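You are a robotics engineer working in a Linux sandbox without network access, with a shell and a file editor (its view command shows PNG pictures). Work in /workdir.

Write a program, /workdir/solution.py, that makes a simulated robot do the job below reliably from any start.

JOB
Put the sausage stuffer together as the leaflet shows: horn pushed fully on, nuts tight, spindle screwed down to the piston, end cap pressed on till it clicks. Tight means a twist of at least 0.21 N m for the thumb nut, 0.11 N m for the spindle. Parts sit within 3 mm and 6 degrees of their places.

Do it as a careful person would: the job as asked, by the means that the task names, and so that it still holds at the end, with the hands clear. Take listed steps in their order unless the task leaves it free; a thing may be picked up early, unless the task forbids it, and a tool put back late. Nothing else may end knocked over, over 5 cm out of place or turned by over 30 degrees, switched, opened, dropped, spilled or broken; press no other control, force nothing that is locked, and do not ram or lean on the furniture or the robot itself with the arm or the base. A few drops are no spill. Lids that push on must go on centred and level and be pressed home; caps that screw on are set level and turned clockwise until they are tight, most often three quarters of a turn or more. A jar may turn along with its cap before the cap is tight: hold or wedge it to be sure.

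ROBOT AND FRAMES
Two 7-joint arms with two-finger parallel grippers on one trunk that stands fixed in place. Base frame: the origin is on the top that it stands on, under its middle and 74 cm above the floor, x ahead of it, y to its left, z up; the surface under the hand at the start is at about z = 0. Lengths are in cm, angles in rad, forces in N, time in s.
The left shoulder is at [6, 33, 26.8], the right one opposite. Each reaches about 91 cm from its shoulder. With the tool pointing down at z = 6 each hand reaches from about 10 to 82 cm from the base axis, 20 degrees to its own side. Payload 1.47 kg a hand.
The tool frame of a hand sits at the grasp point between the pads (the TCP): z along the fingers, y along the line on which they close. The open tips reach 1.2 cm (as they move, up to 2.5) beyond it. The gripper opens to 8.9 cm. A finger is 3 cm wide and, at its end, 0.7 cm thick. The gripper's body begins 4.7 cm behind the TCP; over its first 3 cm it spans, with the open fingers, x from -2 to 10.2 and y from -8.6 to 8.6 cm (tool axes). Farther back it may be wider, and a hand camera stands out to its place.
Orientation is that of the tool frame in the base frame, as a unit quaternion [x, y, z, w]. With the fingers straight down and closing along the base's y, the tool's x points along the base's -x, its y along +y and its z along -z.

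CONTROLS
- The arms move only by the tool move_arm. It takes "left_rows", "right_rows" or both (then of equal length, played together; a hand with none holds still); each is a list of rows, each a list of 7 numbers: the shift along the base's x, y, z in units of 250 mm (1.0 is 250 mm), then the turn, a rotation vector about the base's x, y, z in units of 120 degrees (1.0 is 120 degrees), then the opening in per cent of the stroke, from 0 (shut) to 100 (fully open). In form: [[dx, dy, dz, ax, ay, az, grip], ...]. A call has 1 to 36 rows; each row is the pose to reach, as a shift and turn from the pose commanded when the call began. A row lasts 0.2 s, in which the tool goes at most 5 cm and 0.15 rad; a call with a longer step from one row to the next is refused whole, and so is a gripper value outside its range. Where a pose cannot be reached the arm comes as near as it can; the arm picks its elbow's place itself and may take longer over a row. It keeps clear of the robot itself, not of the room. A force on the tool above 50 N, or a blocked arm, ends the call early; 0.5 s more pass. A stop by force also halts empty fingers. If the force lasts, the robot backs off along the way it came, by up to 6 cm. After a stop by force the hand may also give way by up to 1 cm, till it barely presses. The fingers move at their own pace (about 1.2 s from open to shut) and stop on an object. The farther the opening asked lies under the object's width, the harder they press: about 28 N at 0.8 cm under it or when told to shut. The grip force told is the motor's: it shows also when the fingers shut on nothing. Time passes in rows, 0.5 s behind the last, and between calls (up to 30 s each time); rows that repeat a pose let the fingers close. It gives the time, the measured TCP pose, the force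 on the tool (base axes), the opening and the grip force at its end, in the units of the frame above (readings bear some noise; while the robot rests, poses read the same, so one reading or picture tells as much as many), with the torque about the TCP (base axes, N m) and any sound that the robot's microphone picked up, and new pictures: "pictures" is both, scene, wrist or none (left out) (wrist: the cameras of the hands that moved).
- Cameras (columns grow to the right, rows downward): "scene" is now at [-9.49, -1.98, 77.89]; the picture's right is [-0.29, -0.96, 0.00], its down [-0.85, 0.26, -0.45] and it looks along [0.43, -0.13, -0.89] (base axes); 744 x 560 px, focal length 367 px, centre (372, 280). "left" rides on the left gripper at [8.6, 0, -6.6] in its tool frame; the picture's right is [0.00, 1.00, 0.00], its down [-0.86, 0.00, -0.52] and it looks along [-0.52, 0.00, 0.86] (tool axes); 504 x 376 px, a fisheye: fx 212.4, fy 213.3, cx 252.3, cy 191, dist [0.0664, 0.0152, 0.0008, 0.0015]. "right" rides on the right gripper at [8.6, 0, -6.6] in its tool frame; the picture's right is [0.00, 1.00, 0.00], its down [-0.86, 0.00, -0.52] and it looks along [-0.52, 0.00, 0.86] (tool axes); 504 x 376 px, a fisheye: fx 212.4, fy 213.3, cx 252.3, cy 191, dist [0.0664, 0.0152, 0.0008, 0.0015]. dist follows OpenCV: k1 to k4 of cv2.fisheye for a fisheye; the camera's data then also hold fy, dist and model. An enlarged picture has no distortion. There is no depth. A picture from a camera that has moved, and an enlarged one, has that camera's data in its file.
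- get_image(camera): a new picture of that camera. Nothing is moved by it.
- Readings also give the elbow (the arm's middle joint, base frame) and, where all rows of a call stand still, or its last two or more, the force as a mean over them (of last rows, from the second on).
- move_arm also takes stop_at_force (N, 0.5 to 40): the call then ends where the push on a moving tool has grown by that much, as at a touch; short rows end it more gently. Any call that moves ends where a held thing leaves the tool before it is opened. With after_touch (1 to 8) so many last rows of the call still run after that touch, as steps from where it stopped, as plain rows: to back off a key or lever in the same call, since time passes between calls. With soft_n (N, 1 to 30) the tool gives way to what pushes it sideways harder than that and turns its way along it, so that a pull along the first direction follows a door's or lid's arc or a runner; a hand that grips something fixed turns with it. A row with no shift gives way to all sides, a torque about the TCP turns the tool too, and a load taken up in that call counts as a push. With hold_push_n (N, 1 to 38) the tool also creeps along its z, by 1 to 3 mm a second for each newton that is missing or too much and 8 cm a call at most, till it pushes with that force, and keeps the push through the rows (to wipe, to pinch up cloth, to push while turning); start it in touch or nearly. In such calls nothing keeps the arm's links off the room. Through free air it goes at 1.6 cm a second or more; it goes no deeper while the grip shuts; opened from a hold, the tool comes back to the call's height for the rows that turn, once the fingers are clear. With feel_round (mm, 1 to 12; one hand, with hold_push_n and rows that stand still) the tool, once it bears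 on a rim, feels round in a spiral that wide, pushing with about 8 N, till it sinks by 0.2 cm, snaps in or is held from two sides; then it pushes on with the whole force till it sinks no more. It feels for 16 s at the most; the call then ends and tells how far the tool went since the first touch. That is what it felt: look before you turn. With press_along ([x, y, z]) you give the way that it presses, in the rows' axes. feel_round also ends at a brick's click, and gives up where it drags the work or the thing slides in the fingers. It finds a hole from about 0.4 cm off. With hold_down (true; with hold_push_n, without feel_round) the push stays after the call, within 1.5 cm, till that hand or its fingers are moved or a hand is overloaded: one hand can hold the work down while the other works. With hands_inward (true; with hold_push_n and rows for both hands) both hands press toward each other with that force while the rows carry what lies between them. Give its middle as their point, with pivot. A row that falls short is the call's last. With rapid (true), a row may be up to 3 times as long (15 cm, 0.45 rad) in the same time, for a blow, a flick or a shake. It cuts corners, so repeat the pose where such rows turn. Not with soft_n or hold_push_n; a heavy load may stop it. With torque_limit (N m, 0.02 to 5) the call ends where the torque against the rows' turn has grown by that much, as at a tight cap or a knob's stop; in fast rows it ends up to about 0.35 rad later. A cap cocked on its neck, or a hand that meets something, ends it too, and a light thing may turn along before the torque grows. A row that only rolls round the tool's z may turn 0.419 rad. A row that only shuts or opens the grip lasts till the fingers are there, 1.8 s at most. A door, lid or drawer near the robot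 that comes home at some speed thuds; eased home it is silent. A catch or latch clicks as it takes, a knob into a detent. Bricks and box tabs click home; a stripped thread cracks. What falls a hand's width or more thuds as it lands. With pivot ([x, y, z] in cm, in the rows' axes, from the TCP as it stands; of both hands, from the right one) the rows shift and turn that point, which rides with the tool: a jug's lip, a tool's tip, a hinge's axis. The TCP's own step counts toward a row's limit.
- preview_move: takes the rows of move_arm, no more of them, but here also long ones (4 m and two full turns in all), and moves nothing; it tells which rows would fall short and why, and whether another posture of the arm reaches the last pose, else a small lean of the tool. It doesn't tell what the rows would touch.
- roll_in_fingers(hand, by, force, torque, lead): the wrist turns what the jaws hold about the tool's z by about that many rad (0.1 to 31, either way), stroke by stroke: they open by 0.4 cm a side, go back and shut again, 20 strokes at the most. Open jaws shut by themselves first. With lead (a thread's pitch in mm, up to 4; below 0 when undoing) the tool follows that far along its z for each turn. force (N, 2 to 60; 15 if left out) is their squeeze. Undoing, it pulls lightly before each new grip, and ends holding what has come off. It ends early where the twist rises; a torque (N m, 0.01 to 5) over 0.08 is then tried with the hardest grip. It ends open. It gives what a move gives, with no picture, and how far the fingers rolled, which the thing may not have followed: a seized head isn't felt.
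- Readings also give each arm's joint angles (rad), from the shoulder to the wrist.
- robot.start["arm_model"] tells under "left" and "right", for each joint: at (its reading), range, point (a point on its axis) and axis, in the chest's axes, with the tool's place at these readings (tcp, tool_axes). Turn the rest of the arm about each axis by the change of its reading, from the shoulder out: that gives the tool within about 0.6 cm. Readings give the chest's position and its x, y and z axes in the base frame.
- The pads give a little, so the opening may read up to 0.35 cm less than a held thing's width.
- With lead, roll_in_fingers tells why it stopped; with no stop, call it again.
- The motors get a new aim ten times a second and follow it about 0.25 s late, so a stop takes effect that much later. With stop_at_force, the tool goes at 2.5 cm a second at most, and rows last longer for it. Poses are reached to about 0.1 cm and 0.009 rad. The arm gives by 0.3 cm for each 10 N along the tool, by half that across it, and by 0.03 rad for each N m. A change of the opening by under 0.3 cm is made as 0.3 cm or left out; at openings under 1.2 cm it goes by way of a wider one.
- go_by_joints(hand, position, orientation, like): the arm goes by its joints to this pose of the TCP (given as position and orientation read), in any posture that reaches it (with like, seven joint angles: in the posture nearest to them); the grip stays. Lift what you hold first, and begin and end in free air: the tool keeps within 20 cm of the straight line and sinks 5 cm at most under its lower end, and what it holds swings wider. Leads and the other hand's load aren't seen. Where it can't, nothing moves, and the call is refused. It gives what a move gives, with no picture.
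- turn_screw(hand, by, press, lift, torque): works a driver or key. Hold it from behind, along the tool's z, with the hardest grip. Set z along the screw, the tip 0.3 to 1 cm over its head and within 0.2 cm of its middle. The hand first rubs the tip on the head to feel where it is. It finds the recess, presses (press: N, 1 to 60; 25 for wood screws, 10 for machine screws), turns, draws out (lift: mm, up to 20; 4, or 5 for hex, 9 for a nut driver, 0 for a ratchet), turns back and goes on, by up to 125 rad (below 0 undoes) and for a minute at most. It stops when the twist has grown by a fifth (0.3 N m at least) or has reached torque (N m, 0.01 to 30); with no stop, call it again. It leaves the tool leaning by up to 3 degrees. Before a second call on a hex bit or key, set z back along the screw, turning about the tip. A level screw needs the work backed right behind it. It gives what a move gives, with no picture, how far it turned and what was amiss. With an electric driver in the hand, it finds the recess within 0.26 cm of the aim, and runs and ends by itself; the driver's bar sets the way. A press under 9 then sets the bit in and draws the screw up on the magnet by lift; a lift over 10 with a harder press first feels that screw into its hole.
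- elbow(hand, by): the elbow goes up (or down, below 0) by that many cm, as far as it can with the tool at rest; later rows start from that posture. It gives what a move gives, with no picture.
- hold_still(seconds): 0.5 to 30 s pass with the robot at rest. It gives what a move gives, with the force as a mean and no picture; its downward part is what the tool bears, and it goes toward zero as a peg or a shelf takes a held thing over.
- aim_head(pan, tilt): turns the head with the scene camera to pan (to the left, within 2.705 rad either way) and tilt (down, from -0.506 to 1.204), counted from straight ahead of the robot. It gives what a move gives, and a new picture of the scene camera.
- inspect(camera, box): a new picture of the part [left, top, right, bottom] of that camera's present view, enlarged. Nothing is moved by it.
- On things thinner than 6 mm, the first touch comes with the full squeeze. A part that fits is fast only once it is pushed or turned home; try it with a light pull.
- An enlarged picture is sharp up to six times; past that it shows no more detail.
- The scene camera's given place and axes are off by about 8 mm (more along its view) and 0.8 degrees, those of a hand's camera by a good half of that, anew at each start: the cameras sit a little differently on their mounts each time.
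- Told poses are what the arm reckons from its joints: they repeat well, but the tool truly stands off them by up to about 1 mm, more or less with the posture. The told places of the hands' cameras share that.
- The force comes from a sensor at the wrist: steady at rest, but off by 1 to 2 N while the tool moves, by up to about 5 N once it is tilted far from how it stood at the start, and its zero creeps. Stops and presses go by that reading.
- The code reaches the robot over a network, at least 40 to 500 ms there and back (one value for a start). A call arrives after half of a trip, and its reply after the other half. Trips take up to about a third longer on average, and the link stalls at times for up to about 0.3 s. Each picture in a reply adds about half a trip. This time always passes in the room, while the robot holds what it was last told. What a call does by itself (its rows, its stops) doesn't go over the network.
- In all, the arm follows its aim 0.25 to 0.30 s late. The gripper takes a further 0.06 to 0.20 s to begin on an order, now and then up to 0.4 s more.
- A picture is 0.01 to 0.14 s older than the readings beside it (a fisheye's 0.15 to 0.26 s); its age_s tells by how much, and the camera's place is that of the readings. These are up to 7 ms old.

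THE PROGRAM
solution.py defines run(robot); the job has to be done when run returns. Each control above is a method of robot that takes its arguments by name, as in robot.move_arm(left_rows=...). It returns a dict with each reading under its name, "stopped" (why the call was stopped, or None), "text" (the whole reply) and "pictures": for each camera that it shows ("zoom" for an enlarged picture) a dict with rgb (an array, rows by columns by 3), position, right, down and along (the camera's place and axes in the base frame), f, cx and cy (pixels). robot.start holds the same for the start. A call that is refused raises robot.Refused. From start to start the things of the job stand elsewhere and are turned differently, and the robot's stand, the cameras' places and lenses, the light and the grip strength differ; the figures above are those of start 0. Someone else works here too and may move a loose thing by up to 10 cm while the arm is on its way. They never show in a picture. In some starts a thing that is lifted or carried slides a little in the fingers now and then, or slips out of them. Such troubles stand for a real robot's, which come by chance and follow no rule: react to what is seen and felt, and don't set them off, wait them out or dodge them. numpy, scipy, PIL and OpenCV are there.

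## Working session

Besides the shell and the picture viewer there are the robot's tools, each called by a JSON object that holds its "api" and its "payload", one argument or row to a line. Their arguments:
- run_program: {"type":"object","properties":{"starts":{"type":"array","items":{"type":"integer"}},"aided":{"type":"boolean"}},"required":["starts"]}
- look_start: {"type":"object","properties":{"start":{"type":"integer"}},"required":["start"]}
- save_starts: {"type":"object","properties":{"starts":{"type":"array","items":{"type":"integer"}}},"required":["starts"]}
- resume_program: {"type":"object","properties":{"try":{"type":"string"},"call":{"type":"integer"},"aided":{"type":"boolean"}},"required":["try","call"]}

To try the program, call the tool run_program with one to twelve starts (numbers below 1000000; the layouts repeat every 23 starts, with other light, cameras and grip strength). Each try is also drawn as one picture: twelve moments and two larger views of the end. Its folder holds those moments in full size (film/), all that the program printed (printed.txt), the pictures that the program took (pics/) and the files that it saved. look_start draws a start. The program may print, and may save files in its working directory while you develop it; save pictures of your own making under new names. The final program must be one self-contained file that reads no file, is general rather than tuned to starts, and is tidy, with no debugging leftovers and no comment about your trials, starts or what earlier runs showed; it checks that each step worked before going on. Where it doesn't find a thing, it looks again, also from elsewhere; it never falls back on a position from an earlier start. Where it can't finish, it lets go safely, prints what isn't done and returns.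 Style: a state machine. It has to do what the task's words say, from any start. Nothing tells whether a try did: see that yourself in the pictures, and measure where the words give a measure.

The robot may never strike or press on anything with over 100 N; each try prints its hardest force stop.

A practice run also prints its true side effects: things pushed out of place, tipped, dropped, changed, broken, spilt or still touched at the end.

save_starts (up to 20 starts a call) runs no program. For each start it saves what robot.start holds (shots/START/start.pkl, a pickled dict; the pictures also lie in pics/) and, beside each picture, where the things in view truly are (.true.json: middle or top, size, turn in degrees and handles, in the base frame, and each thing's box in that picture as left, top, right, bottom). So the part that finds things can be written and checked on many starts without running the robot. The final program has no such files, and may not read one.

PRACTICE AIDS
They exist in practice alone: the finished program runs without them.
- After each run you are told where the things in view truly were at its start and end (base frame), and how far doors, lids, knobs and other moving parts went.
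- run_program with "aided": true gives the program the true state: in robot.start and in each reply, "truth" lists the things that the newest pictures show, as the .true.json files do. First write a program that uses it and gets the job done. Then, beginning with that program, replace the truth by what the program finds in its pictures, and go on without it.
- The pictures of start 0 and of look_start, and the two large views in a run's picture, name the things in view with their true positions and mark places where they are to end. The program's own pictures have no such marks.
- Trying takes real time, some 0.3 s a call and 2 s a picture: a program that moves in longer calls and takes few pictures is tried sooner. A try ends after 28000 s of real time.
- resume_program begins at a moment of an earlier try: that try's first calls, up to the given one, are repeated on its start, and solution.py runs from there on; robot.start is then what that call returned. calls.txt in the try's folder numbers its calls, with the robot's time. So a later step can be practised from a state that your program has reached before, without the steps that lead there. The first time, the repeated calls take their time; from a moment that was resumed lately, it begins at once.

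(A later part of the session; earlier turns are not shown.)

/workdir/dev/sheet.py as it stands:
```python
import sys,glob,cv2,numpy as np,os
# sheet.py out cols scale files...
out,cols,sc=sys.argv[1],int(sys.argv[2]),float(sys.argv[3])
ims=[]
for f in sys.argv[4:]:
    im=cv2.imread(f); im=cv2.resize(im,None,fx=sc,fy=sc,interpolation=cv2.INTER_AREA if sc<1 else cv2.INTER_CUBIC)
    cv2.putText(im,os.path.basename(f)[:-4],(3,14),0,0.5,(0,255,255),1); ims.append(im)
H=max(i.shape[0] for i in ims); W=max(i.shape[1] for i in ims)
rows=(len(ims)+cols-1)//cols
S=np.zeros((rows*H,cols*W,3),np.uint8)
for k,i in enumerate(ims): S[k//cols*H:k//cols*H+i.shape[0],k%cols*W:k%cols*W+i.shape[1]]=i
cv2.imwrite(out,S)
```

```bash
cd /workdir; cat src/g_job.py
```

```text
# ----------------------------------------------------------------------- job

SEEN = 0.4          # least share of an outline that a picture has to bear out
SEATED = 0.2        # how far short of its seat a part may be felt to stop
SHOWS_SEATED = 0.3  # and how far short it may show; heights are hard to see from above
TRIES = 16
LOOKS = 22
SHOVE = 6


class Job:
    """The state machine. Each state is a method that returns the next state, or raises Trouble."""

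    def __init__(self, robot):
        self.cell = Cell(robot)
        self.scene = Scene(self.cell)
        self.todo = list(STEPS)
        self.calibrated = []
        self.arm = None
        self.grip = STEPS[0].grip
        self.grasp = None       # the tool's pose in the part's frame
        self.direct = False     # whether that grasp can put the part on
        self.held = None        # the part's pose in the tool frame while the hand has it
        self.source = None      # where it was taken from
        self.seat = None        # where the part is to end
        self.engaged = False    # whether the part is on its partner
        self.bracing = False    # whether the other hand is on the barrel
        self.failed = []        # hands and postures in which taking or laying down the part went wrong
        self.fumbles = 0        # troubles since the hand took the part
        self.troubles = self.relays = 0

    def run(self, state=None):
        state = state or self.survey
        while state:
            try:
                state = state()
            except (Trouble, ValueError) as trouble:        # the latter where a fit or a plan breaks down
                print(f"{self.step.name if self.todo else 'the end'}: {trouble}")
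                self.troubles += 1
                state = self.recover if self.troubles < TRIES else self.give_up

    @property
    def step(self):
        return self.todo[0]

    @property
    def back(self):
        return self.seat.R @ self.step.back

    def obstacles(self, *skip):
        return self.scene.solids(*skip) + self.cell.counter

    # ---- looking with a hand's camera

    def screens(self, *skip):
        screens = self.scene.solids(*skip) + self.arm.screens() + (self.arm.other.screens() if self.bracing else [])
        if self.held and self.step.name not in skip:
            screens += placed(self.arm.tool @ self.held, self.step.shape.solids)
        return screens

    def see(self, shape, poses, skip, spread, radius, axes=LEVEL):
        """Looks for a shape near these poses; gives where it is and how well the picture bears that out."""
        screens, eye = self.screens(*skip), self.arm.camera.p
        points = poses[0] @ shape.outline(poses[0].inverse() @ eye)[0]
        points = points[~hidden(points, eye, screens + placed(poses[0], shape.solids))]
        if len(points) < 6:
            return poses[0], 0.0
        margins = np.r_[0.5 * np.eye(3), (radius + 0.3) * axes]
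        picture = self.arm.look((points[:, None] + np.r_[margins, -margins]).reshape(-1, 3))
        results = []
        for pose in poses:
            rough = search(picture, shape, [pose], radius, screens, axes)[0]
            found, support = fit(shape, rough, [picture], spread, screens)
            shown = len(visible_outline(picture, shape, found, screens)[0])
            results.append((found, support * min(1.0, 1.3 * shown / len(points))))
        return max(results, key=lambda result: result[1])

    def see_near(self, pose, radius, askew=False):
        """Looks for the part near a pose; `askew`: it may also rest or lean on something."""
        step = self.step
        middle, turning = Pose(pose @ step.shape.bounds().mean(0)), bool(step.shape.period) or pose.tilt > 0.2
        if askew:
            tilts = (0, 0), (0.3, 0), (0, 0.3), (-0.3, 0), (0, -0.3)
            nudges = [vec(0, 0, z, *tilt, 0) for z in (0, 0.7, 1.4) for tilt in tilts]
            give = 0.5, 0.15, 0.15
        else:
            nudges = [vec(0, 0, 0, 0, 0, 0.03 * radius * k) for k in (0, -1, 1, -2, 2, -3, 3)[:7 if turning else 1]]
            give = vec(0.05, 0.05, 0.05) * (step.name in self.scene.tumbled)
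        own = middle.inverse() @ pose
        found, support = self.see(Group([(step.shape, own)]), [middle.nudged(nudge) for nudge in nudges], [step.name],
                                  (0.5, 0.5, *give, 0.1 * turning), radius)
        return found @ own, support

    def cap_is_reversed(self, pose):
        """Whether the cap's hole shows at the wrong end, or fails to show at the right one."""
        facing = pose.R[:, 2] @ unit(self.arm.camera.p - pose.p)
        end = CAP.turned_over(pose) if facing > 0 else pose
        picture = self.arm.look(end @ dots(1.5, 0))
        middle, rim = (np.median(sample(picture.smooth, picture.project(end @ dots(radius, 0, 16))))
                       for radius in (0.15, 0.75))
        return facing > 0 if middle < 0.55 * rim else facing < -0.7

    def see_lying(self, radius):
        """Measures where the part lies; it is lost if it doesn't show within `radius` of where it was."""
        step, scene = self.step, self.scene
        before, tumbled = scene.poses[step.name], step.name in scene.tumbled
        pose, support = self.see_near(before, radius)
        if tumbled and step.shape is NUT:
            twin = self.see_near(NUT.turned_over(before), radius)     # from above, only an upright one is unmistakable
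            pose, support = twin if twin[1] > support + 0.05 - 0.2 * before.R[2, 2] else (pose, support)
        if tumbled and support < SEEN + 0.2:
            askew = self.see_near(pose if support > SEEN else before, radius, askew=True)
            pose, support = askew if askew[1] > max(support + 0.15, SEEN + 0.2) else (pose, support)
        if support < SEEN + 0.1:
            scene.forget(step.name)
            raise Trouble("it isn't where it was")
        if tumbled and step.shape is CAP and self.cap_is_reversed(pose):
            pose = CAP.turned_over(pose)
        scene.move(step.name, pose)
        if pose.R[:, 2] @ before.R[:, 2] < 0:
            raise Trouble("it lies the other way round")

    def see_load(self):
        """Finds how the part sits in the fingers, where it may have slid or swung; tells whether it shows."""
        arm, step, before = self.arm, self.step, self.held
        self.check_grip()
        pads = Pose((0, 0, finger_reach(self.grip.width) - 0.4))
        shape = Group([(step.shape, pads.inverse() @ before)])
        found, support = self.see(shape, [arm.tool @ pads], [step.name], (0.2, 0.1, 0.02, step.wobble, 0.03, 0.03),
                                  0.15, arm.tool.R.T[2:])
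        rolls = {0, *np.round((-step.wobble, step.wobble), 1)}
        slight = [vec(roll, swing, 0) for swing in (0, -0.1, 0.1, -0.2, 0.2, -0.3, 0.3) for roll in rolls]
        slight += [twist * before.R[:, 2] for twist in (-0.08, 0.08, -0.16, 0.16, -0.24, 0.24) if step.shape is BARREL]
        wide = [vec(0, 0, 0)] + [vec(0, side * swing, 0) for swing in np.arange(0.4, 1.25, 0.1) for side in (-1, 1)]
        for turns, slide, enough in ((slight, 1.5, SEEN + 0.2), (wide, 2.6, SEEN)):
            if support < enough:
                slid = self.see(shape, [arm.tool @ pads @ Pose(R=turn(by)) for by in turns], [step.name],
                                (0.3, 0.1, 0.3, step.wobble, 0.1, 0.05), slide, arm.tool.R.T[::2])
                found, support = slid if slid[1] > support + 0.15 else (found, support)
        if support >= SEEN:
            self.hold(arm.tool.inverse() @ found @ pads.inverse() @ before)
        if np.linalg.norm(turn_of(self.held.R @ before.R.T)) > 0.25:
            raise Trouble("it has swung in the fingers")
        return support >= SEEN

    def check_load(self):
        if not self.see_load():
            raise Trouble("it doesn't show in the fingers")

    def partners(self):
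        """The partners' edges round the place where the part goes on, and that place."""
        step = self.step
        mouth = self.seat.shifted(step.entry * self.back)
        radius = 14 if step.standoff > 10 else np.abs(step.shape.bounds()).max(0)[:2].min() + 6
        members = [(SHAPES[name], mouth.inverse() @ self.scene.poses[name]) for name in step.partners]
        return Group(members, radius), mouth

    def see_seat(self, radius=0.5):
        """Measures the partners anew; tells whether they show."""
        shape, mouth = self.partners()
        found, support = self.see(shape, [mouth], self.step.partners, (0.3, 0.3, 0.02, 0, 0, 0.02), radius)
        shows = support > SEEN - 0.1
        if shows:
            change = found @ mouth.inverse()
            self.seat = change @ self.seat
            for name in self.step.partners:
                self.scene.poses[name] = change @ self.scene.poses[name]
        return shows

    def see_on_seat(self, short, radius):
        """How far short of its seat the part shows, looked for within `radius` of `short`; None if it doesn't show."""
        step = self.step
        twist, rocking = step.play / 5 + step.hangs.tilt / 4, step.hangs.tilt / 3
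        spread = np.r_[np.maximum(0.5 * np.abs(step.back), 0.05 + step.play), rocking, rocking, twist]

        def look():
            poses = [self.seat.shifted(short * self.back) @ Pose.flat(0, 0, 0, yaw) @ step.hangs
                     for yaw in {0, 0.7 * twist, -0.7 * twist}]
            return self.see(step.shape, poses, [step.name], spread, radius, UP[None] if step.back[2] else LEVEL)

        found, support = look()
        if support < SEEN + 0.25:
            self.scene.poses[step.name] = self.seat.shifted(short * self.back)
            before = self.seat, dict(self.scene.poses)
            again = look() if self.see_seat(0.8) else (found, support)
            if again[1] > support + 0.1:        # the base has been dragged a little
                found, support = again
            else:
                self.seat, self.scene.poses = before
        if support < SEEN:
            return None
        self.scene.poses[step.name] = found
        return (found.p - (self.seat @ step.hangs).p) @ self.back

    def viewpoint(self):
        """The tool's pose near the seat in which the held part hides the least of its partners."""
        step, (shape, mouth) = self.step, self.partners()

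        def shown(tool):
            eye = (tool @ self.arm.eye).nudged(self.arm.mount).p
            screens = (self.scene.solids(step.name) + placed(tool, gripper_screens(step.grip.width))
                       + placed(tool @ self.held, step.shape.solids))
            return np.sum(~hidden(mouth @ shape.outline(mouth.inverse() @ eye)[0], eye, screens))

        return max((self.aim(short, step.aside) for short in np.linspace(step.standoff, step.entry + 1, 6)), key=shown)

    # ---- the hand and its load

    def hold(self, held):
        step = self.step
        self.held, self.scene.held = held, step.name
        low, high = step.shape.bounds()[[0, -1]]
        lattice = np.array(list(product(*np.linspace(low, high, 3).T)))
        self.arm.load = np.c_[held @ lattice, np.full(len(lattice), 0.3)]
        self.arm.upright = held.R[:, 2] * (step.shape is BARREL and self.source.tilt < 1)
        self.scene.poses[step.name] = self.arm.tool @ held

    def holds(self):
        return abs(self.arm.opening - self.grip.width) < 0.45 and self.arm.squeeze > 5

    def check_grip(self):
        if not self.holds():
            raise Trouble(f"the fingers don't hold it (they are {self.arm.opening:.1f} cm apart)")

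    def let_go(self):
        self.held = self.scene.held = None
        self.arm.load, self.arm.upright = np.zeros((0, 4)), np.zeros(3)
        self.arm.set_grip(self.grip.loose)

    def unbrace(self):
        if self.bracing:
            helper = self.arm.other
            helper.move(helper.tool.shifted(1.5 * UP))
            helper.move(helper.tool @ Pose((0, 0, -7)), rest=1)
            self.bracing = False

    def aim(self, short, aside=0.0):
        """The tool's pose that has the held part this far short of its seat."""
        return self.seat.shifted(short * self.back) @ Pose((0, aside, 0)) @ self.held.inverse()

    def short(self):
        return ((self.arm.tool @ self.held).p - self.seat.p) @ self.back

    # ---- planning

    def rate_taking(self, arm, grip, tools):
        """For each tool pose the cost of taking the part there, and its postures."""
        obstacles = self.obstacles(self.step.name)
        cost, postures = arm.rate([[tool.shifted(CRUISE * UP), tool.shifted(1.2 * UP)] for tool in tools],
                                  grip.gape, obstacles)
        balls = np.r_[gripper_balls(grip.gape), gripper_balls(grip.width)]
        gaps = Solids(obstacles + [TABLE_TOP]).distance(np.array([tool @ balls[:, :3] for tool in tools])) - balls[:, 3]
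        return np.where(gaps.min(1) > 0.05, cost + grip.penalty, np.inf), postures

    def rate_putting(self, arm, grasps):
        """For each grasp the cost of the best way round to put the part on, its postures and that seat."""
        step = self.step
        seats = [self.scene.poses[step.partners[0]] @ Pose(step.seat) @ alike for alike in step.alike]
        back = seats[0].R @ step.back
        lift = max(CRUISE - seats[0].p[2] - step.standoff * back[2] - step.shape.bounds()[0, 2], 0)
        stages = (step.aside, step.standoff * back + lift * UP), (step.aside, step.standoff * back), (0, 1.2 * UP)
        cost, postures = arm.rate([[(seat @ Pose((0, aside, 0)) @ grasp).shifted(shift) for aside, shift in stages]
                                   for grasp in grasps for seat in seats],
                                  step.grip.loose, self.obstacles(step.name), spin=step.pitch > 0)
        best = cost.reshape(len(grasps), -1).argmin(1)
        rows = np.arange(len(grasps)) * len(seats) + best
        return cost[rows], postures[rows], [seats[i] for i in best]

    def rate_bracing(self, arm, postures):
        """The other hand's cheapest way to hold the barrel while `arm` is in these postures."""
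        step = self.step
        tools = [self.scene.poses["barrel"] @ brace for brace in BRACES]
        cost, holds = arm.other.rate([[tool @ Pose((0, 0, -back)) for back in (8, 4, 0)] for tool in tools],
                                     0, self.obstacles("barrel", step.name),
                                     beside=arm.swept(postures, step.grip.loose))
        return cost.min(), holds[cost.argmin()], tools[cost.argmin()]

    def rate_mounting(self, arm, grasps):
        """For each grasp the cost of putting the part on, the other hand's help included, and its postures."""
        cost, postures, _ = self.rate_putting(arm, grasps)
        if self.step.braced:
            for i in np.flatnonzero(np.isfinite(cost)):
                cost[i] += max(self.rate_bracing(arm, postures[i])[0] - 2, 0)
        return cost, postures

    def rate_lying(self, poses):
        """For each of these poses on the table, the cost of taking the part from there to its seat."""
< truncated lines 290-443 >
...ncatenate([np.c_[LEVEL.T, -picture.told.R] for picture in pictures])
        rough = np.linalg.lstsq(shifts, np.concatenate(places), rcond=None)[0]
        base, mount = Pose.flat(*rough[:2], 0, base.yaw), np.r_[rough[2:], 0, 0, 0]

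        def unpack(x):
            return base.nudged(x[:6]), [picture.told.nudged(mount + x[6:]) for picture in pictures]

        x, support = adjust(BASE, pictures, unpack, (1, 1, 0, 0.003, 0.003, 0.05, 0.7, 0.7, 0.7, 0.007, 0.007, 0.007),
                            (12, 8, 5, 3, 2.5, 2.5), self.scene.solids("base"))
        if support < SEEN + 0.15:
            raise Trouble(f"the {arm.name} camera's views of the base don't agree")
        arm.mount, self.troubles = mount + x[6:], 0
        base = unpack(x)[0]
        self.scene.anchor(Pose.flat(*base.p[:2], 0, base.yaw))
        self.calibrated.append(arm.name)
        return self.calibrate if len(self.calibrated) < 2 else self.survey

    def approach(self):
        """Chooses hand and grasp, goes over the part and measures where it lies."""
        step = self.step
        choice = direct = self.choose(direct=True)
        relay = step.relay + 100 * self.relays
        if direct[0] > relay + 3:
            other = self.choose(direct=False)
            choice = other if other[0] + relay < direct[0] else direct
        if (not np.isfinite(choice[0]) or len(self.failed) > 3) and step.name not in self.scene.rides_on:
            return self.shove
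        if not np.isfinite(choice[0]):
            raise Trouble("neither hand can take it")
        self.direct = choice is direct
        _, self.arm, self.grip, self.grasp, postures = choice
        self.failed.append((self.arm.name, postures[0]))
        self.arm.set_grip(self.grip.gape)
        self.travel(postures)
        self.cell.rest()
        self.see_lying(2.0)
        if not np.isfinite(self.rate_taking(self.arm, self.grip, [self.scene.poses[step.name] @ self.grasp])[0][0]):
            raise Trouble("it lies too badly for this grasp")
        return self.take

    def shove(self):
        """Pushes a part that lies too badly to be taken a little way toward free room, with the closed fingers."""
        step, scene = self.step, self.scene
        self.failed = []
        self.arm, ways, postures = self.choose_shove()
        self.arm.set_grip(0)
        self.travel(postures)
        if not self.arm.move(ways[1], 1.0, stop_at_force=4)["stopped"]:
            self.arm.move(ways[2], 0.5, stop_at_force=7)
            scene.move(step.name, scene.poses[step.name].shifted(self.arm.tool.p - ways[1].p))
            self.arm.move(self.arm.tool.shifted(unit(ways[1].p - ways[2].p)))
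        self.arm.rise()
        scene.tumbled.add(step.name)
        scene.forget(step.name)
        raise Trouble("it had to be pushed clear")

    def take(self):
        arm, step = self.arm, self.step
        arm.move(self.scene.poses[step.name] @ self.grasp @ Pose((0, 0, -3.5)), rest=2, stop_at_force=8)
        self.see_lying(0.5)
        self.source = self.scene.poses[step.name]
        self.grip_at(self.source @ self.grasp)
        self.failed.pop()
        self.fumbles = 0
        self.scene.lift(step.name)
        arm.lift(CRUISE, 2.0)
        self.check_grip()
        return self.carry

    def grip_at(self, tool):
        arm, step = self.arm, self.step
        reply = arm.move(tool, 1.0, rest=1, stop_at_force=8)
        if np.linalg.norm(arm.tool.p - tool.p) > 0.3:
            raise Trouble(f"the hand doesn't get down to it: {reply['stopped']}")
        arm.set_grip(self.grip.shut)
        self.check_grip()
        held = arm.tool.inverse() @ self.scene.poses[step.name]
        self.hold(held.shifted(-(held @ self.grasp.p) * vec(0, 1, 0)))

    def set_down(self):
        """Lays the part on a free spot, from where it can be taken in a better way."""
        if self.relays > 5:
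            raise Trouble("no grasp brings it to its seat")
        self.lay_down()
        self.relays += 1
        return self.approach

    def lay_down(self):
        arm, step = self.arm, self.step
        lies = step.shape.resting(turn(step.lies))
        places = self.scene.free_places(step.name, lies)
        laid = self.laying(self.grip, self.held.inverse())[0]
        tool = laid @ self.held.inverse()
        cost, postures = arm.rate([[(place @ tool).shifted(up * UP) for up in (CRUISE, 1.2)] for place in places],
                                  self.grip.loose, self.obstacles(step.name))
        if not np.isfinite(cost.min()):
            raise Trouble("there is no free spot for it")
        cost += self.rate_lying([place @ lies for place in places]) + 0.02 * np.arange(len(places))
        best = np.argmin(cost + self.rate_failures(arm, postures))
        self.failed.append((arm.name, postures[best, 0]))
        self.travel(postures[best], step.name)
        self.cell.rest()
        self.see_load()
        tool = places[best] @ laid @ self.held.inverse()
        arm.move(tool.shifted(2 * UP), stop_at_force=8)
        arm.move(tool.shifted(-0.5 * UP), 0.2, stop_at_force=3)
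        if arm.tool.p[2] > tool.p[2] + 2.2:
            raise Trouble("the hand doesn't get it down to the table")
        self.failed.pop()
        self.let_go()
        self.scene.poses[step.name] = places[best] @ lies
        arm.rise()

    def carry(self):
        arm, step = self.arm, self.step
        if not self.direct or self.fumbles > 2:
            return self.set_down
        cost, postures, seats = self.rate_putting(arm, [self.held.inverse()])
        if not np.isfinite(cost[0] + (self.rate_bracing(arm, postures[0])[0] if step.braced else 0)):
            return self.set_down
        self.seat = seats[0]
        self.travel(postures[0], step.name)
        return self.brace if step.braced else self.align

    def brace(self):
        """The other hand holds the barrel down: its closed fingers push from the rim toward the middle of the foot."""
        helper = self.arm.other
        _, postures, tool = self.rate_bracing(self.arm, self.rate_putting(self.arm, [self.held.inverse()])[1][0])
        helper.set_grip(0)
        helper.go(postures[0], self.obstacles(self.step.name))
        self.bracing = True
        helper.move(tool.shifted(0.6 * UP), 1.0, rest=1, stop_at_force=8)
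        to_foot = unit(self.scene.poses["barrel"].p - tool @ vec(0, 0, finger_reach(0)))
        if helper.drive(to_foot, 22, 1.6, stay=True) < 22:
            raise Trouble("the other hand doesn't bear on the barrel's rim")
        return self.align

    def align(self):
        """Looks at the part and at its seat from close by, and brings the part just short of its partner."""
        arm, step = self.arm, self.step
        arm.move(self.aim(step.standoff, step.aside), 2.0)
        arm.move(self.viewpoint(), 2.0, rest=2)
        self.check_load()
        if not self.see_seat():
            self.scene.forget("base")
            raise Trouble(f"the {step.partners[0]} isn't where it was")
        arm.move(self.aim(step.entry + 1.0), 2.0, stop_at_force=8)
        self.engaged, self.cell.heard = True, ""
        arm.settle_at(self.aim(step.entry + 0.4))
        self.check_grip()
        return self.insert

    def insert(self):
        """Slides or pushes the part on, to its seat or to the start of its thread."""
        arm, step = self.arm, self.step
        if not step.braced:
            depth = self.short() - step.travel + 0.3 + 0.03 * step.push
            arm.move(arm.tool.shifted(-depth * self.back), 0.25, rest=1, stop_at_force=step.push, soft_n=1.5)
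            self.check_grip()
        if self.short() > step.travel + SEATED / 2:
            arm.drive(-self.back, step.push, self.short() - step.travel + 0.8)
        if self.short() > step.entry - 0.3 and not step.braced:
            arm.move(arm.tool, rest=5, hold_push_n=8, press_along=(-self.back).tolist(), feel_round=3)
        self.cell.rest()
        self.check_load()
        if self.short() > step.travel + SEATED + (0 if step.braced else SEATED + step.play):
            raise Trouble(f"it sticks {self.short() - step.travel:.1f} cm short")
        return self.screw if step.pitch else self.click if step.click else self.release

    def screw(self):
        """Turns the part down its thread until it is tight. A wrist that runs out of room is rolled back first."""
        arm, step = self.arm, self.step
        aside = arm.tool @ (self.held @ step.grip.tips * vec(1, 0, 1)) - self.seat.p if self.held else np.zeros(3)
        short, stopped = (self.scene.poses[step.name].p - self.seat.p) @ self.back, ""
        self.let_go()
        for _ in range(9):
            height = short + step.grip.tips[2] + finger_reach(step.grip.width)
            yaw = tool_yaw(arm.tool) + (2.0 if stopped else 0.0)
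            arm.settle_at(tool_down(self.seat.p + (*aside[:2], height), yaw))
            before = arm.tool.p[2]
            stopped = arm.roll(lead=10 * step.pitch, torque=step.torque,
                               by=min(31.0, 2 * PI * (max(short, 0) + 0.15) / step.pitch))
            self.cell.rest()
            short = self.see_on_seat(short + arm.tool.p[2] - before, 1.0)
            if short is None:
                raise Trouble("it doesn't show on its thread")
            if "torque" in stopped:
                if short < SHOWS_SEATED:
                    return self.release
                arm.roll(lead=-10 * step.pitch, by=-PI)
                raise Trouble(f"it binds on its thread, {short:.1f} cm short")
        raise Trouble(f"it doesn't come tight, {short:.1f} cm short: {stopped}")

    def click(self):
        """Presses the cap home with the closed fingers; it would slide between them."""
        arm, step = self.arm, self.step
        over = tool_down(self.seat @ ((step.entry + CAP_TOP + finger_reach(0)) * UP), tool_yaw(arm.tool))
        self.let_go()
        arm.move(over.shifted(UP))
        arm.set_grip(0)
        arm.settle_at(over.shifted(0.3 * UP))
        arm.move(over.shifted(-step.entry * UP), 0.2, stop_at_force=3)
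        arm.drive(-UP, step.click, step.entry)
        arm.move(over.shifted(UP))
        if "snap" not in self.cell.heard and "click" not in self.cell.heard:
            raise Trouble("it doesn't click")
        return self.release

    def release(self):
        """Lets go, draws back and checks that the part sits where it should."""
        step = self.step
        self.let_go()
        self.arm.rise()
        short = self.see_on_seat(0.0, 1.2)
        if short is None or short > SHOWS_SEATED + step.play:
            raise Trouble("it doesn't sit on its seat")
        self.unbrace()
        self.scene.mount(step.name, self.seat @ step.hangs)
        if step.name == "spindle":
            self.turn_spindle_frame()
        self.todo.pop(0)
        self.troubles, self.relays, self.engaged, self.failed, self.seat = 0, 0, False, [], None
        return self.seek if self.todo else self.finish

    def turn_spindle_frame(self):
        """Lays the spindle's x through the corner of its hexagon that points most nearly along the base's x."""
        place, yaw = self.scene.poses["spindle"].p, self.scene.poses["base"].yaw
        poses = [Pose.flat(*place, yaw + k * PI / 30) for k in (0, -1, 1, -2, 2, -3, 3, -4, 4, 5)]
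        found, support = self.see(HEX, poses, ["spindle"], (0.05, 0.05, 0, 0, 0, 0.1), 0.12)
        twist = wrap(found.yaw - yaw, PI / 3) if support > SEEN else 0.0
        self.scene.poses["spindle"] = Pose.flat(*place, yaw + twist)

    def recover(self):
        """Draws back from whatever went wrong, and goes on from where the part now is."""
        if self.arm is None:
            return self.survey
        if self.held and self.holds():
            self.fumbles += 1
            self.withdraw()
            return self.seek
        if self.held and not self.engaged:
            self.scene.tumbled.add(self.step.name)
            if np.linalg.norm((self.arm.tool @ self.held).p[:2] - self.source.p[:2]) < 2:
                self.scene.poses[self.step.name] = self.source
            else:
                self.hold(self.held)
                self.scene.forget(self.step.name)
        self.let_go()
        self.arm.rise()
        if self.engaged:
            return self.regrip
        self.unbrace()
        return self.survey if len(self.calibrated) < 2 else self.seek

    def withdraw(self):
        """Takes the held part off its partner, the way it went on, and up."""
        arm, step = self.arm, self.step
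        if self.engaged and step.braced:
            arm.drive(self.back, step.push, step.entry + 0.5 - self.short())
            self.cell.rest()
            self.see_load()
            if self.short() < step.entry:
                self.let_go()
                raise Trouble("it doesn't come off again")
        if self.engaged:
            arm.move(arm.tool.shifted((step.entry + 3 - self.short()) * self.back), 0.3, soft_n=1.5)
        self.engaged = False
        self.unbrace()
        arm.rise()

    def regrip(self):
        """Takes hold again of a part that was let go on its partner but isn't home."""
        arm, step = self.arm, self.step
        short = self.see_on_seat(step.entry / 2, step.entry / 2 + 0.5)
        if short is None:
            self.engaged = False
            self.scene.tumbled.add(step.name)
            self.scene.forget(step.name)
            raise Trouble(f"it isn't on the {step.partners[0]}")
        if step.pitch and short < step.travel + SEATED:
            return self.screw
        tool = min((self.seat.shifted(short * self.back) @ alike @ self.grasp for alike in step.alike),
                   key=lambda tool: np.linalg.norm(turn_of(tool.R @ arm.tool.R.T)))
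        self.seat = (tool @ self.grasp.inverse()).shifted(-short * self.back)
        self.scene.poses[step.name] = tool @ self.grasp.inverse()
        arm.move(tool.shifted(3 * UP))
        self.grip_at(tool)
        return self.insert

    def give_up(self):
        """Lays down what the hand holds, or leaves it on its partner, and draws the hands back."""
        for action in (self.unload, self.let_go, self.arm.rise, self.unbrace) if self.arm else ():
            try:
                action()
            except Trouble as trouble:
                print(trouble)
        return self.finish

    def unload(self):
        if self.held and self.holds() and not self.engaged:
            try:
                self.withdraw()
                self.lay_down()
            except Trouble:
                self.arm.move(self.arm.tool.shifted(-self.arm.height() * UP), 1.0, stop_at_force=3)

    def finish(self):
        try:
            if self.arm:
                self.arm.park(self.obstacles())
        except Trouble as trouble:
            print(trouble)
        left = ", ".join(step.name for step in self.todo)
        print(f"Not done: {left}" if left else "The stuffer is put together.")
        return None


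def run(robot):
    Job(robot).run()
```

```bash
cd /workdir; cat src/f_scene.py
```

```text
# --------------------------------------------------------------------- scene

FOUND = 0.48        # least product of the shares of a thing's outline and colours that a picture has to bear out


def find_table(picture):
    """The pose of the table top: the rectangle of its size that covers the most wood."""
    ahead = picture.project(level_grid(np.arange(8.0, 42), np.arange(-30.0, 30)))
    wood = np.median(tint(sample(picture.smooth, ahead)), (0, 1))
    is_wood = (np.linalg.norm(tint(picture.smooth) - wood, axis=2) < 0.15).astype(np.float32)
    grid, best = level_grid(np.arange(-100.0, 130), np.arange(-130.0, 130)), (0.4, None)
    for yaw in np.radians(np.arange(-80, 81)):
        points = Pose.flat(0, 0, 0, yaw) @ grid
        pixels = picture.project(points)
        cover = cv2.blur(sample(is_wood, pixels) * picture.inside(pixels),
                         tuple(int(2 * half) for half in TABLE_HALF[::-1]), borderType=cv2.BORDER_CONSTANT)
        if cover.max() > best[0]:
            best = cover.max(), Pose.flat(*points.reshape(-1, 3)[cover.argmax()], yaw)
    if best[1] is None:
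        raise Trouble("the table doesn't show")
    return best[1]


class Scene:
    """Where the things are, as far as that is known, and the search for those that aren't."""

    def __init__(self, cell):
        self.cell = cell
        self.poses = {}
        self.rides_on = {"horn": "rest", "spindle": "rest"}
        self.lost = {name: None for name in SHAPES if name not in self.rides_on}    # with their last poses
        self.misses = {name: [] for name in SHAPES}     # poses in which a hand didn't find a thing
        self.tumbled = set()    # parts that have fallen, and may lie any way
        self.held = None        # the name of the part that a hand has
        self.anchored = False   # whether a hand's camera has measured the base
        self.skew = Pose()      # what corrects the head camera's told pose
        self.doubt = None       # for each of the cell's spots, how much it is worth a closer look
        self.looks = 0          # since a thing was last lost
        self.eyes = []          # the places from which the hands have searched since then
        self.searched = []      # spots, each with the share of its doubt that such a search has left

    def solids(self, *skip):
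        return [solid for name, pose in self.poses.items() if name not in skip and name != self.held
                for solid in placed(pose, SHAPES[name].solids)]

    def carrier(self, name):
        return self.rides_on.get(name, name)

    def known_solids(self):
        return self.solids(*(name for name in self.poses if self.carrier(name) in self.lost))

    def forget(self, name):
        """A thing isn't where it should be; it is most likely near there."""
        name = self.carrier(name)
        self.lost[name], self.looks, self.eyes, self.searched = self.poses[name], 0, [], []
        self.misses[name].append(self.poses[name])
        self.move(name, self.poses[name].shifted(-self.poses[name].p * UP))
        self.doubt = 1e-6 + self.nearness(self.poses[name].p, 8)

    def nearness(self, place, radius):
        return 1 / (1 + (np.linalg.norm(self.cell.spots - place, axis=-1) / radius) ** 6)

    def move(self, name, pose):
        """Sets a thing's pose; what it stands on and what stands on that go along."""
        change = pose @ self.poses[name].inverse()
        for other in self.poses:
            if self.carrier(other) == self.carrier(name):
                self.poses[other] = change @ self.poses[other]

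    def lift(self, name):
        self.rides_on.pop(name, None)
        self.misses[name] = []

    def mount(self, name, pose):
        self.poses[name], self.rides_on[name] = pose, "base"

    def anchor(self, base):
        """Takes the base's exact pose. The head can then be set right by it, and the leaflet be measured anew."""
        self.move("base", base)
        self.anchored, self.doubt = True, None
        self.lost["leaflet"] = None

    def free_places(self, name, lies):
        """Places on the table, near the base, with room for a part that lies like this and for the hand round it."""
        cell, turns = self.cell, spins(8)
        spots, outline = cell.spots, lies @ SHAPES[name].outline(OBLIQUE)[0][::5] * vec(1, 1, 0)
        points = spots[:, None, None] + np.array([spin @ outline for spin in turns])
        room = np.minimum(Solids(self.solids(name)).distance(points + UP), cell.room.distance(points) - 10).min(2)
        edge = np.min(TABLE_HALF - np.abs(cell.table.inverse() @ points)[..., :2], (2, 3))
        reach = np.array([np.linalg.norm(spots - arm.chain.foot, axis=1) for arm in cell.arms.values()])
        cost = np.linalg.norm(spots - self.poses["base"].p, axis=1) + 5 * np.maximum(np.abs(reach - 44) - 19, 0).sum(0)
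        cost = np.where((room > 2) & (edge > 4), cost[:, None] + 5 * np.maximum(7 - room, 0), np.inf).ravel()
        best = np.argsort(cost)[:min(96, np.isfinite(cost).sum())]
        if not len(best):
            raise Trouble("the table has no free spot")
        return [Pose(spots[i // len(turns)]) @ turns[i % len(turns)] for i in best]

    # ---- finding things in a picture

    def members(self, name):
        """A thing and those that stand on it, each with its pose in the thing's frame."""
        riders = [other for other, carrier in self.rides_on.items() if carrier == name]
        if name == "rest":
            return {name: Pose(), **{other: ON_REST[other] for other in riders}}
        return {name: Pose(), **{other: self.poses[name].inverse() @ self.poses[other] for other in riders}}

    def figure(self, name):
        members = self.members(name)
        return Group([(SHAPES[other], pose) for other, pose in members.items()]) if len(members) > 1 else SHAPES[name]

    def guises(self, name):
        """The shapes in which a lost thing may show."""
        fallen = FALLS.get(name, []) if self.lost[name] else []
        return fallen if name == "horn" else [self.figure(name)] + fallen

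    def floor(self, spots):
        """The spots, lifted onto the plate of the base or of the rest where they lie on it."""
        for name, half, top in (("base", (7.7, 9.2), PLATE_TOP), ("rest", (5.7, 4.7), 0.8)):
            if name not in self.lost:
                on_plate = np.all(np.abs(self.poses[name].inverse() @ spots)[:, :2] < half, 1)
                spots = spots + top * on_plate[:, None] * UP
        return spots

    def refuted(self, name, pose):
        """How often a hand has missed the thing in this very pose."""
        return sum(np.linalg.norm(pose.p - missed.p) < 1 and pose.R[:, 2] @ missed.R[:, 2] > 0.95
                   for missed in self.misses[name])

    def has_room(self, shape, pose):
        """Whether a shape in this pose keeps out of the known things."""
        others = Solids(self.known_solids())
        return (others.distance(Solids(placed(pose, shape.solids)).centre).min() > 0.1
                and np.percentile(others.distance(pose @ shape.outline(50 * UP)[0]), 10) > -0.3)

    def hidden(self, picture, points, screens, margin):
        """Which points the robot or the known things hide from a camera."""
        centres, radii = self.cell.body()
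        far = np.linalg.norm(centres[0] - picture.camera.p, axis=1) > radii + 12
        return (~picture.inside(picture.project(points))
                | screened(picture.camera.p, points, (centres[:, far], radii[far] + margin))[0]
                | covered(picture, points, self.known_solids() + screens, margin))

    def detect(self, picture, maps, patches, names, screens=(), close=False):
        """Looks for those of these things that are lost, on these patches of the table. Only a `close` look can
        find a thing where a hand has missed it before."""
        screens, before = list(screens), len(self.lost)
        level, sighted = self.floor(patches.reshape(-1, 3)), []
        level = level[~self.hidden(picture, level + 0.5 * UP, screens, -1.0)]
        for name in [name for name in names if name in self.lost]:
            others = self.known_solids() + screens
            least = FOUND - 0.02 * min(self.looks, 9) * (close and name in self.tumbled)    # it may lie askew
            for shape in self.guises(name):
                for pose, support in sightings(picture, maps, shape, level, others):
                    score = support * colour_match(picture, maps, shape, pose, others)
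                    refuted = self.refuted(name, pose @ shape.lies)
                    if score > least + 0.08 * max(refuted - 1, 0) and (close or not refuted):
                        rank = score - 0.02 * shape.lies.tilt - 0.3 * refuted
                        sighted.append((rank, name, shape, pose, least / support))
        for _, name, shape, pose, least in sorted(sighted, key=lambda one: -one[0]):
            if (name in self.lost and self.has_room(shape, pose)
                    and colour_match(picture, maps, shape, pose, self.known_solids() + screens) > least):
                self.poses.update({other: pose @ shape.lies @ own for other, own in self.members(name).items()})
                self.tumbled |= {name} if shape.lies.tilt > 1 else set()
                del self.lost[name]
        if len(self.lost) < before and self.lost.keys() & set(names):
            self.detect(picture, maps, patches, names, screens, close)

    # ---- the head's search

    def overview(self):
        """The head's view of the whole table, pieced together from enlarged pictures."""
        whole = self.cell.call("aim_head", pan=0.0, tilt=1.2)["pictures"]["scene"]
        picture, zoom = Picture(whole), 3
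        pixels = picture.project(np.concatenate([self.cell.spots, self.cell.spots + 12 * UP]))
        low, high = np.clip([pixels.min(0) - 10, pixels.max(0) + 10], 0, picture.size).astype(int)
        tile = (picture.size / zoom).astype(int)
        rgb = cv2.resize(picture.rgb[low[1]:high[1], low[0]:high[0]], None, fx=zoom, fy=zoom)
        centre = (picture.centre + 0.5 - low) * zoom
        for corner in product(*(np.linspace(a, max(a, b - side), int(np.ceil((b - a) / (side - 4))))
                                for a, b, side in zip(low, high, tile))):
            corner = np.minimum(corner, picture.size - tile).astype(int)
            part = Picture(self.cell.zoom("scene", corner, corner + tile))
            scale = zoom * picture.f / part.f
            onto = np.c_[scale * np.eye(2), centre - 0.5 - scale * part.centre]
            cv2.warpAffine(part.rgb, onto, rgb.shape[1::-1], rgb, borderMode=cv2.BORDER_TRANSPARENT)
        return Picture({**whole, "rgb": rgb, "f": zoom * whole["f"], "cx": centre[0], "cy": centre[1]})

    def clear_view(self):
        cell = self.cell
        if cell.table is None:
            whole = cell.call("aim_head", pan=0.0, tilt=1.2)["pictures"]["scene"]
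            cell.head = np.array(whole["position"])
            cell.set_table(find_table(Picture(whole)))
        unknown = [] if "leaflet" in self.poses else [box((-150, 150), (-150, 150), (0, 24))]
        for arm in cell.arms.values():
            arm.park(self.solids() + cell.counter + unknown)

    def set_head_right(self, picture):
        """Corrects the head camera's pose so that the bare base shows where it is, and measures the table anew."""
        base = self.poses["base"]
        seen = search(picture, BASE, [base @ Pose.flat(0, 0, 0, yaw) for yaw in (0, -0.02, 0.02, -0.04, 0.04)], 4.0)[0]
        seen, support = fit(BASE, seen, [picture], (1, 1, 1.2, 0.012, 0.012, 0.03), reaches=WIDE)
        if support > FOUND:
            self.skew = base @ seen.inverse() @ self.skew
            picture.camera = self.skew @ picture.told
            guesses = [self.cell.table @ Pose.flat(0, 0, 0, k / 100) for k in range(-4, 5)]
            table = search(picture, TABLE, guesses, 6.0)[0]
            self.cell.set_table(fit(TABLE, table, [picture], (1, 1, 0, 0, 0, 0.01), reaches=WIDE)[0])

    def survey(self, picture):
        """Looks for the lost things in the head's picture, and notes where a hand should look for those left."""
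        cell = self.cell
        picture.camera = self.skew @ picture.told
        maps = colour_maps(picture, cell.spots)
        self.detect(picture, maps, cell.patches, ["base"])
        if "base" not in self.lost and "base" not in self.rides_on.values():
            self.set_head_right(picture)
        self.detect(picture, maps, cell.patches, ["leaflet"])
        if self.anchored:
            self.detect(picture, maps, cell.patches, SHAPES)
            hidden = self.hidden(picture, cell.patches.reshape(-1, 3), [], 1.0).reshape(len(cell.spots), -1)
            strange = (coloured(picture, maps, "wood", cell.patches) < 0.3) & ~hidden
            free = Solids(self.known_solids()).distance(cell.spots) > 1.5
            likely = free * self.nearness(self.poses["base"].p, 50)
            for spots, shares in self.searched:
                likely *= shares[np.linalg.norm(cell.spots[:, None] - spots, axis=2).argmin(1)]
            likely += sum(30 * self.nearness(last.p * vec(1, 1, 0), 12) for last in self.lost.values() if last)
            self.doubt = (1e-6 + likely) * (0.03 + hidden.mean(1) + 20 * np.minimum(strange.mean(1), 0.3))

    # ---- a hand's search

    def most_doubtful(self):
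        """The middle of the patch of table that is most worth a closer look."""
        spots = self.cell.spots
        nearness = self.nearness(spots[:, None], 9)
        weights = self.doubt * nearness[(nearness @ self.doubt).argmax()]
        return weights @ spots / weights.sum()

    def discount(self, shares):
        """Leaves each spot only this share of its doubt, also after the head's next look."""
        self.doubt *= shares
        self.searched.append((self.cell.spots, shares))

    def rate_view(self, arm, tool, target):
        """The cost of a look at the target: it should be near, show well clear of the fingers, and from a new side."""
        aside = np.linalg.norm(unit(tool.inverse() @ target - arm.eye.p) - unit(vec(-0.2, 0, 1)))
        stale = sum(np.linalg.norm(tool @ arm.eye.p - eye) < 9 for eye in self.eyes)
        return 0.4 * np.linalg.norm(tool @ vec(4, 0, 26) - target) + 5 * aside + 3 * stale

    def examine(self, picture, screens):
        """Looks for the lost things in a hand's picture."""
        cell = self.cell
        pixels = picture.project(cell.spots)
        patches = cell.patches[picture.inside(pixels)]
        if len(patches):
            maps = colour_maps(picture, patches[:, ::7].reshape(-1, 3))
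            self.detect(picture, maps, patches, SHAPES, screens, close=True)
        shown = ~self.hidden(picture, cell.spots, screens, 1.0) & picture.inside(pixels, 60)
        self.discount(np.where(shown, 0.1, 1.0))
        self.eyes.append(picture.camera.p)
```

```bash
cd /workdir; sed -n 288,446p src/g_job.py
```

```text
    def rate_lying(self, poses):
        """For each of these poses on the table, the cost of taking the part from there to its seat."""
        grip, best = self.step.grip, np.full(len(poses), 40.0)
        grasps = grip.grasps(self.step.leans)
        for arm in self.cell.arms.values():
            cost = self.rate_mounting(arm, grasps)[0]
            for i in np.argsort(cost)[:min(3, np.isfinite(cost).sum())]:
                best = np.minimum(best, cost[i] + self.rate_taking(arm, grip, [pose @ grasps[i] for pose in poses])[0])
        return best

    def rate_failures(self, arm, postures):
        """What the hand's failures with this part add to the cost of each way."""
        return sum(1 + 4 * (np.abs(postures[:, 0] - posture).max(1) < 0.4)
                   for name, posture in self.failed if name == arm.name)

    def laying(self, grip, grasp):
        """The part's pose in which this grasp lets it go on the table, and how far that is tipped from lying flat."""
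        step, balls = self.step, gripper_balls(grip.loose)
        balls[:, 3] += 0.8 * (balls[:, 2] < -1)
        lies = min((Pose(R=turn(step.lies)) @ alike for alike in step.alike), key=lambda lies: tool_lean(lies @ grasp))
        axis = unit(np.cross(UP, (lies @ grasp).R[:, 2]))
        for tipped in np.arange(0, PI, 0.05):
            pose = step.shape.resting(turn(tipped * axis) @ lies.R)
            sunk = max(-lowest(pose @ grasp, balls), 0)
            if sunk < 0.7 and tool_lean(pose @ grasp) < 0.96:
                break
        return pose.shifted(sunk * UP), tipped

    def choose(self, direct):
        """The cheapest way to take the part: its cost, hand, grip, grasp and postures; `direct`: it also puts it on."""
        step, best = self.step, (np.inf,)
        spare = RESCUES.get(step.name, ()) if self.scene.poses[step.name].tilt > 1 else step.spare
        for arm, grip in product(self.cell.arms.values(), (step.grip, *(() if direct else spare))):
            plain = grip.grasps(step.leans if direct else grip.leans)
            grasps = [alike @ grasp for grasp, alike in product(plain, step.alike)]
            cost, postures = self.rate_taking(arm, grip, [self.scene.poses[step.name] @ grasp for grasp in grasps])
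            if not np.isfinite(cost.min()):
                continue
            if direct:
                more, then = (np.repeat(rated, len(step.alike), 0) for rated in self.rate_mounting(arm, plain))
                cost, postures = cost + more, np.concatenate([postures, then], 1)
            else:
                cost += np.repeat([20 * self.laying(grip, grasp)[1] for grasp in plain], len(step.alike))
            cost += self.rate_failures(arm, postures)
            if cost.min() < best[0]:
                best = cost.min(), arm, grip, grasps[cost.argmin()], postures[cost.argmin()]
        return best

    def choose_shove(self):
        """The cheapest way to push the part toward a free place: the hand, its tool poses and postures."""
        step, pose = self.step, self.scene.poses[self.step.name]
        part, things = Solids(placed(pose, step.shape.solids)), self.obstacles(step.name)
        points, all_things = pose @ step.shape.outline(OBLIQUE)[0][::3], Solids(things + self.cell.room.items)
        balls, backs = gripper_balls(0), np.arange(0, 14, 0.5)
        middle = np.r_[points.mean(0)[:2], max(points[:, 2].min(), 0) + 0.4]
        goals = np.array([place.p for place in self.scene.free_places(step.name, Pose(R=pose.R))])
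        ways, left = [], []
        for angle in ALL_ROUND:
            way = heading(angle)
            gaps = all_things.distance(points + 0.3 * UP + np.arange(SHOVE + 1)[:, None, None] * way)
            for yaw, lean in product(angle + ALL_ROUND[::6], (0, -0.4, 0.4)):
                tool = tool_down(middle + 1.5 * abs(np.sin(lean)) * UP, yaw, lean) @ Pose((0, 0, -finger_reach(0)))
                clear = (part.distance(tool @ balls[:, :3] - backs[:, None, None] * way) - balls[:, 3]).min(1) > 0.5
                tool = tool.shifted(-backs[clear.argmax()] * way)
                ways.append([tool.shifted(CRUISE * UP), tool, tool.shifted(SHOVE * way)])
                left.append(np.linalg.norm(middle + SHOVE * way - goals, axis=1).min() + 2 * abs(np.cos(yaw - angle))
                            if gaps.min() > min(gaps[0].min(), 0.3) - 0.1 else np.inf)
        best = (np.inf,)
        for arm in self.cell.arms.values():
            cost, postures = arm.rate(ways, 0, things)
            cost += 2 * np.array(left)
            if cost.min() < best[0]:
                best = cost.min(), arm, ways[cost.argmin()], postures[cost.argmin()]
        if not np.isfinite(best[0]):
            self.scene.forget(step.name)
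            raise Trouble("neither hand can get at it")
        return best[1:]

    def travel(self, postures, *skip):
        """Parks the other arm clear of these postures and goes to the first of them."""
        self.arm.other.park(self.obstacles(*skip), postures)
        self.arm.go(postures[0], self.obstacles(*skip))

    # ---- states

    def survey(self):
        """Looks over the whole table with the head."""
        scene = self.scene
        scene.looks += 1
        scene.clear_view()
        scene.survey(scene.overview())
        if len(self.calibrated) == 2:
            return self.seek
        if scene.lost.keys() & {"base", "leaflet"}:
            raise Trouble("the base and the leaflet don't both show")
        return self.calibrate

    def seek(self):
        """Goes on looking, by turns with the hands and the head, while something is lost; longer if it is needed."""
        scene = self.scene
        needed = scene.lost.keys() & {"base", scene.carrier(self.step.name)}
        if scene.lost and scene.looks < (2 * LOOKS if needed else LOOKS):
            return self.survey if scene.looks % 8 == 1 or scene.doubt is None else self.hunt
        if needed:
            print("Not found: " + ", ".join(scene.lost))
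            return self.give_up
        return self.carry if self.held else self.approach

    def hunt(self):
        """Takes a free hand's camera over the most doubtful patch of the table."""
        scene, target = self.scene, self.scene.most_doubtful()
        scene.looks += 1
        scene.discount(1 - 0.6 * scene.nearness(target, 9))
        offsets = [vec(0, 0, 0)] + [out * heading(angle) for out in (7, 13) for angle in ALL_ROUND[::3]]
        tools = [tool_down(target + offset + height * UP, yaw) @ Pose((-4, 0, 0))
                 for offset in offsets for yaw in ALL_ROUND[::4] for height in (26, 34)]
        views = []
        for arm in self.cell.arms.values():
            if not len(arm.load):
                cost, postures = arm.rate([[tool] for tool in tools], STROKE, self.obstacles())
                cost += [scene.rate_view(arm, tool, target) for tool in tools]
                views.append((cost.min(), arm, postures[cost.argmin()]))
        cost, arm, postures = min(views, key=lambda view: view[0])
        if np.isfinite(cost):
            arm.set_grip(STROKE)
            arm.other.park(self.obstacles(), postures)
            arm.go(postures[0], self.obstacles())
            self.cell.rest()
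            scene.examine(arm.look(target + np.r_[dots(15, 0), dots(10, 10)]), arm.screens())
        return self.seek

    def calibrate(self):
        """Finds how a hand's camera sits on its mount, from four views of the base with only the wrist rolled."""
        arm = self.arm = next(arm for arm in self.cell.arms.values() if arm.name not in self.calibrated)
        base = self.scene.poses["base"]
        spots = [base @ vec(x, y, 22) for x, y in ((0, 4.5), (0, 0), (4, 4.5), (-4, 4.5), (0, 9), (0, -5))]
        tools = [tool_down(spot, yaw) for spot in spots for yaw in (0, PI)]
        cost, postures = arm.rate([[tool] for tool in tools], STROKE, self.obstacles(), spin=True)
        if not np.isfinite(cost.min()):
            raise Trouble(f"the {arm.name} hand can't get over the base")
        postures = np.repeat(postures[np.argmin(cost + 0.3 * np.arange(len(cost)))], 4, 0)
        postures[:, 6] = np.linspace(2.3, -2.3, 4) * (1 if arm.q[6] > 0 else -1)
        self.travel(postures)
        pictures, places, turns = [], [], (0, -0.04, 0.04, -0.08, 0.08)
        for posture in postures:
            arm.go(posture, self.obstacles())
            self.cell.rest()
            found, support = self.see(BASE, [base @ Pose.flat(0, 0, 0, yaw) for yaw in turns], ["base"],
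                                      (1, 1, 0.5, 0.01, 0.01, 0.05), 3.5)
            if support < SEEN:
                self.scene.forget("base")
                raise Trouble("the base isn't where it was")
            base, turns = Pose.flat(*base.p, found.yaw), (0,)
            places.append(found.p)
            pictures.append(arm.look(found @ BASE.outline(50 * UP)[0]))
        shifts = np.concatenate([np.c_[LEVEL.T, -picture.told.R] for picture in pictures])
        rough = np.linalg.lstsq(shifts, np.concatenate(places), rcond=None)[0]
        base, mount = Pose.flat(*rough[:2], 0, base.yaw), np.r_[rough[2:], 0, 0, 0]
```

```bash
cd /workdir; P=runs/056_start214/pics; python dev/sheet.py pics/s.png 3 0.8 $P/007_scene.png $P/019_zoom.png $P/024_zoom.png $P/029_zoom.png $P/033_zoom.png $P/041_scene.png; cat runs/056_start214/printed.txt | head -3
```

```text
dish: the base isn't where it was
dish: the base and the leaflet don't both show
dish: the base and the leaflet don't both show
```

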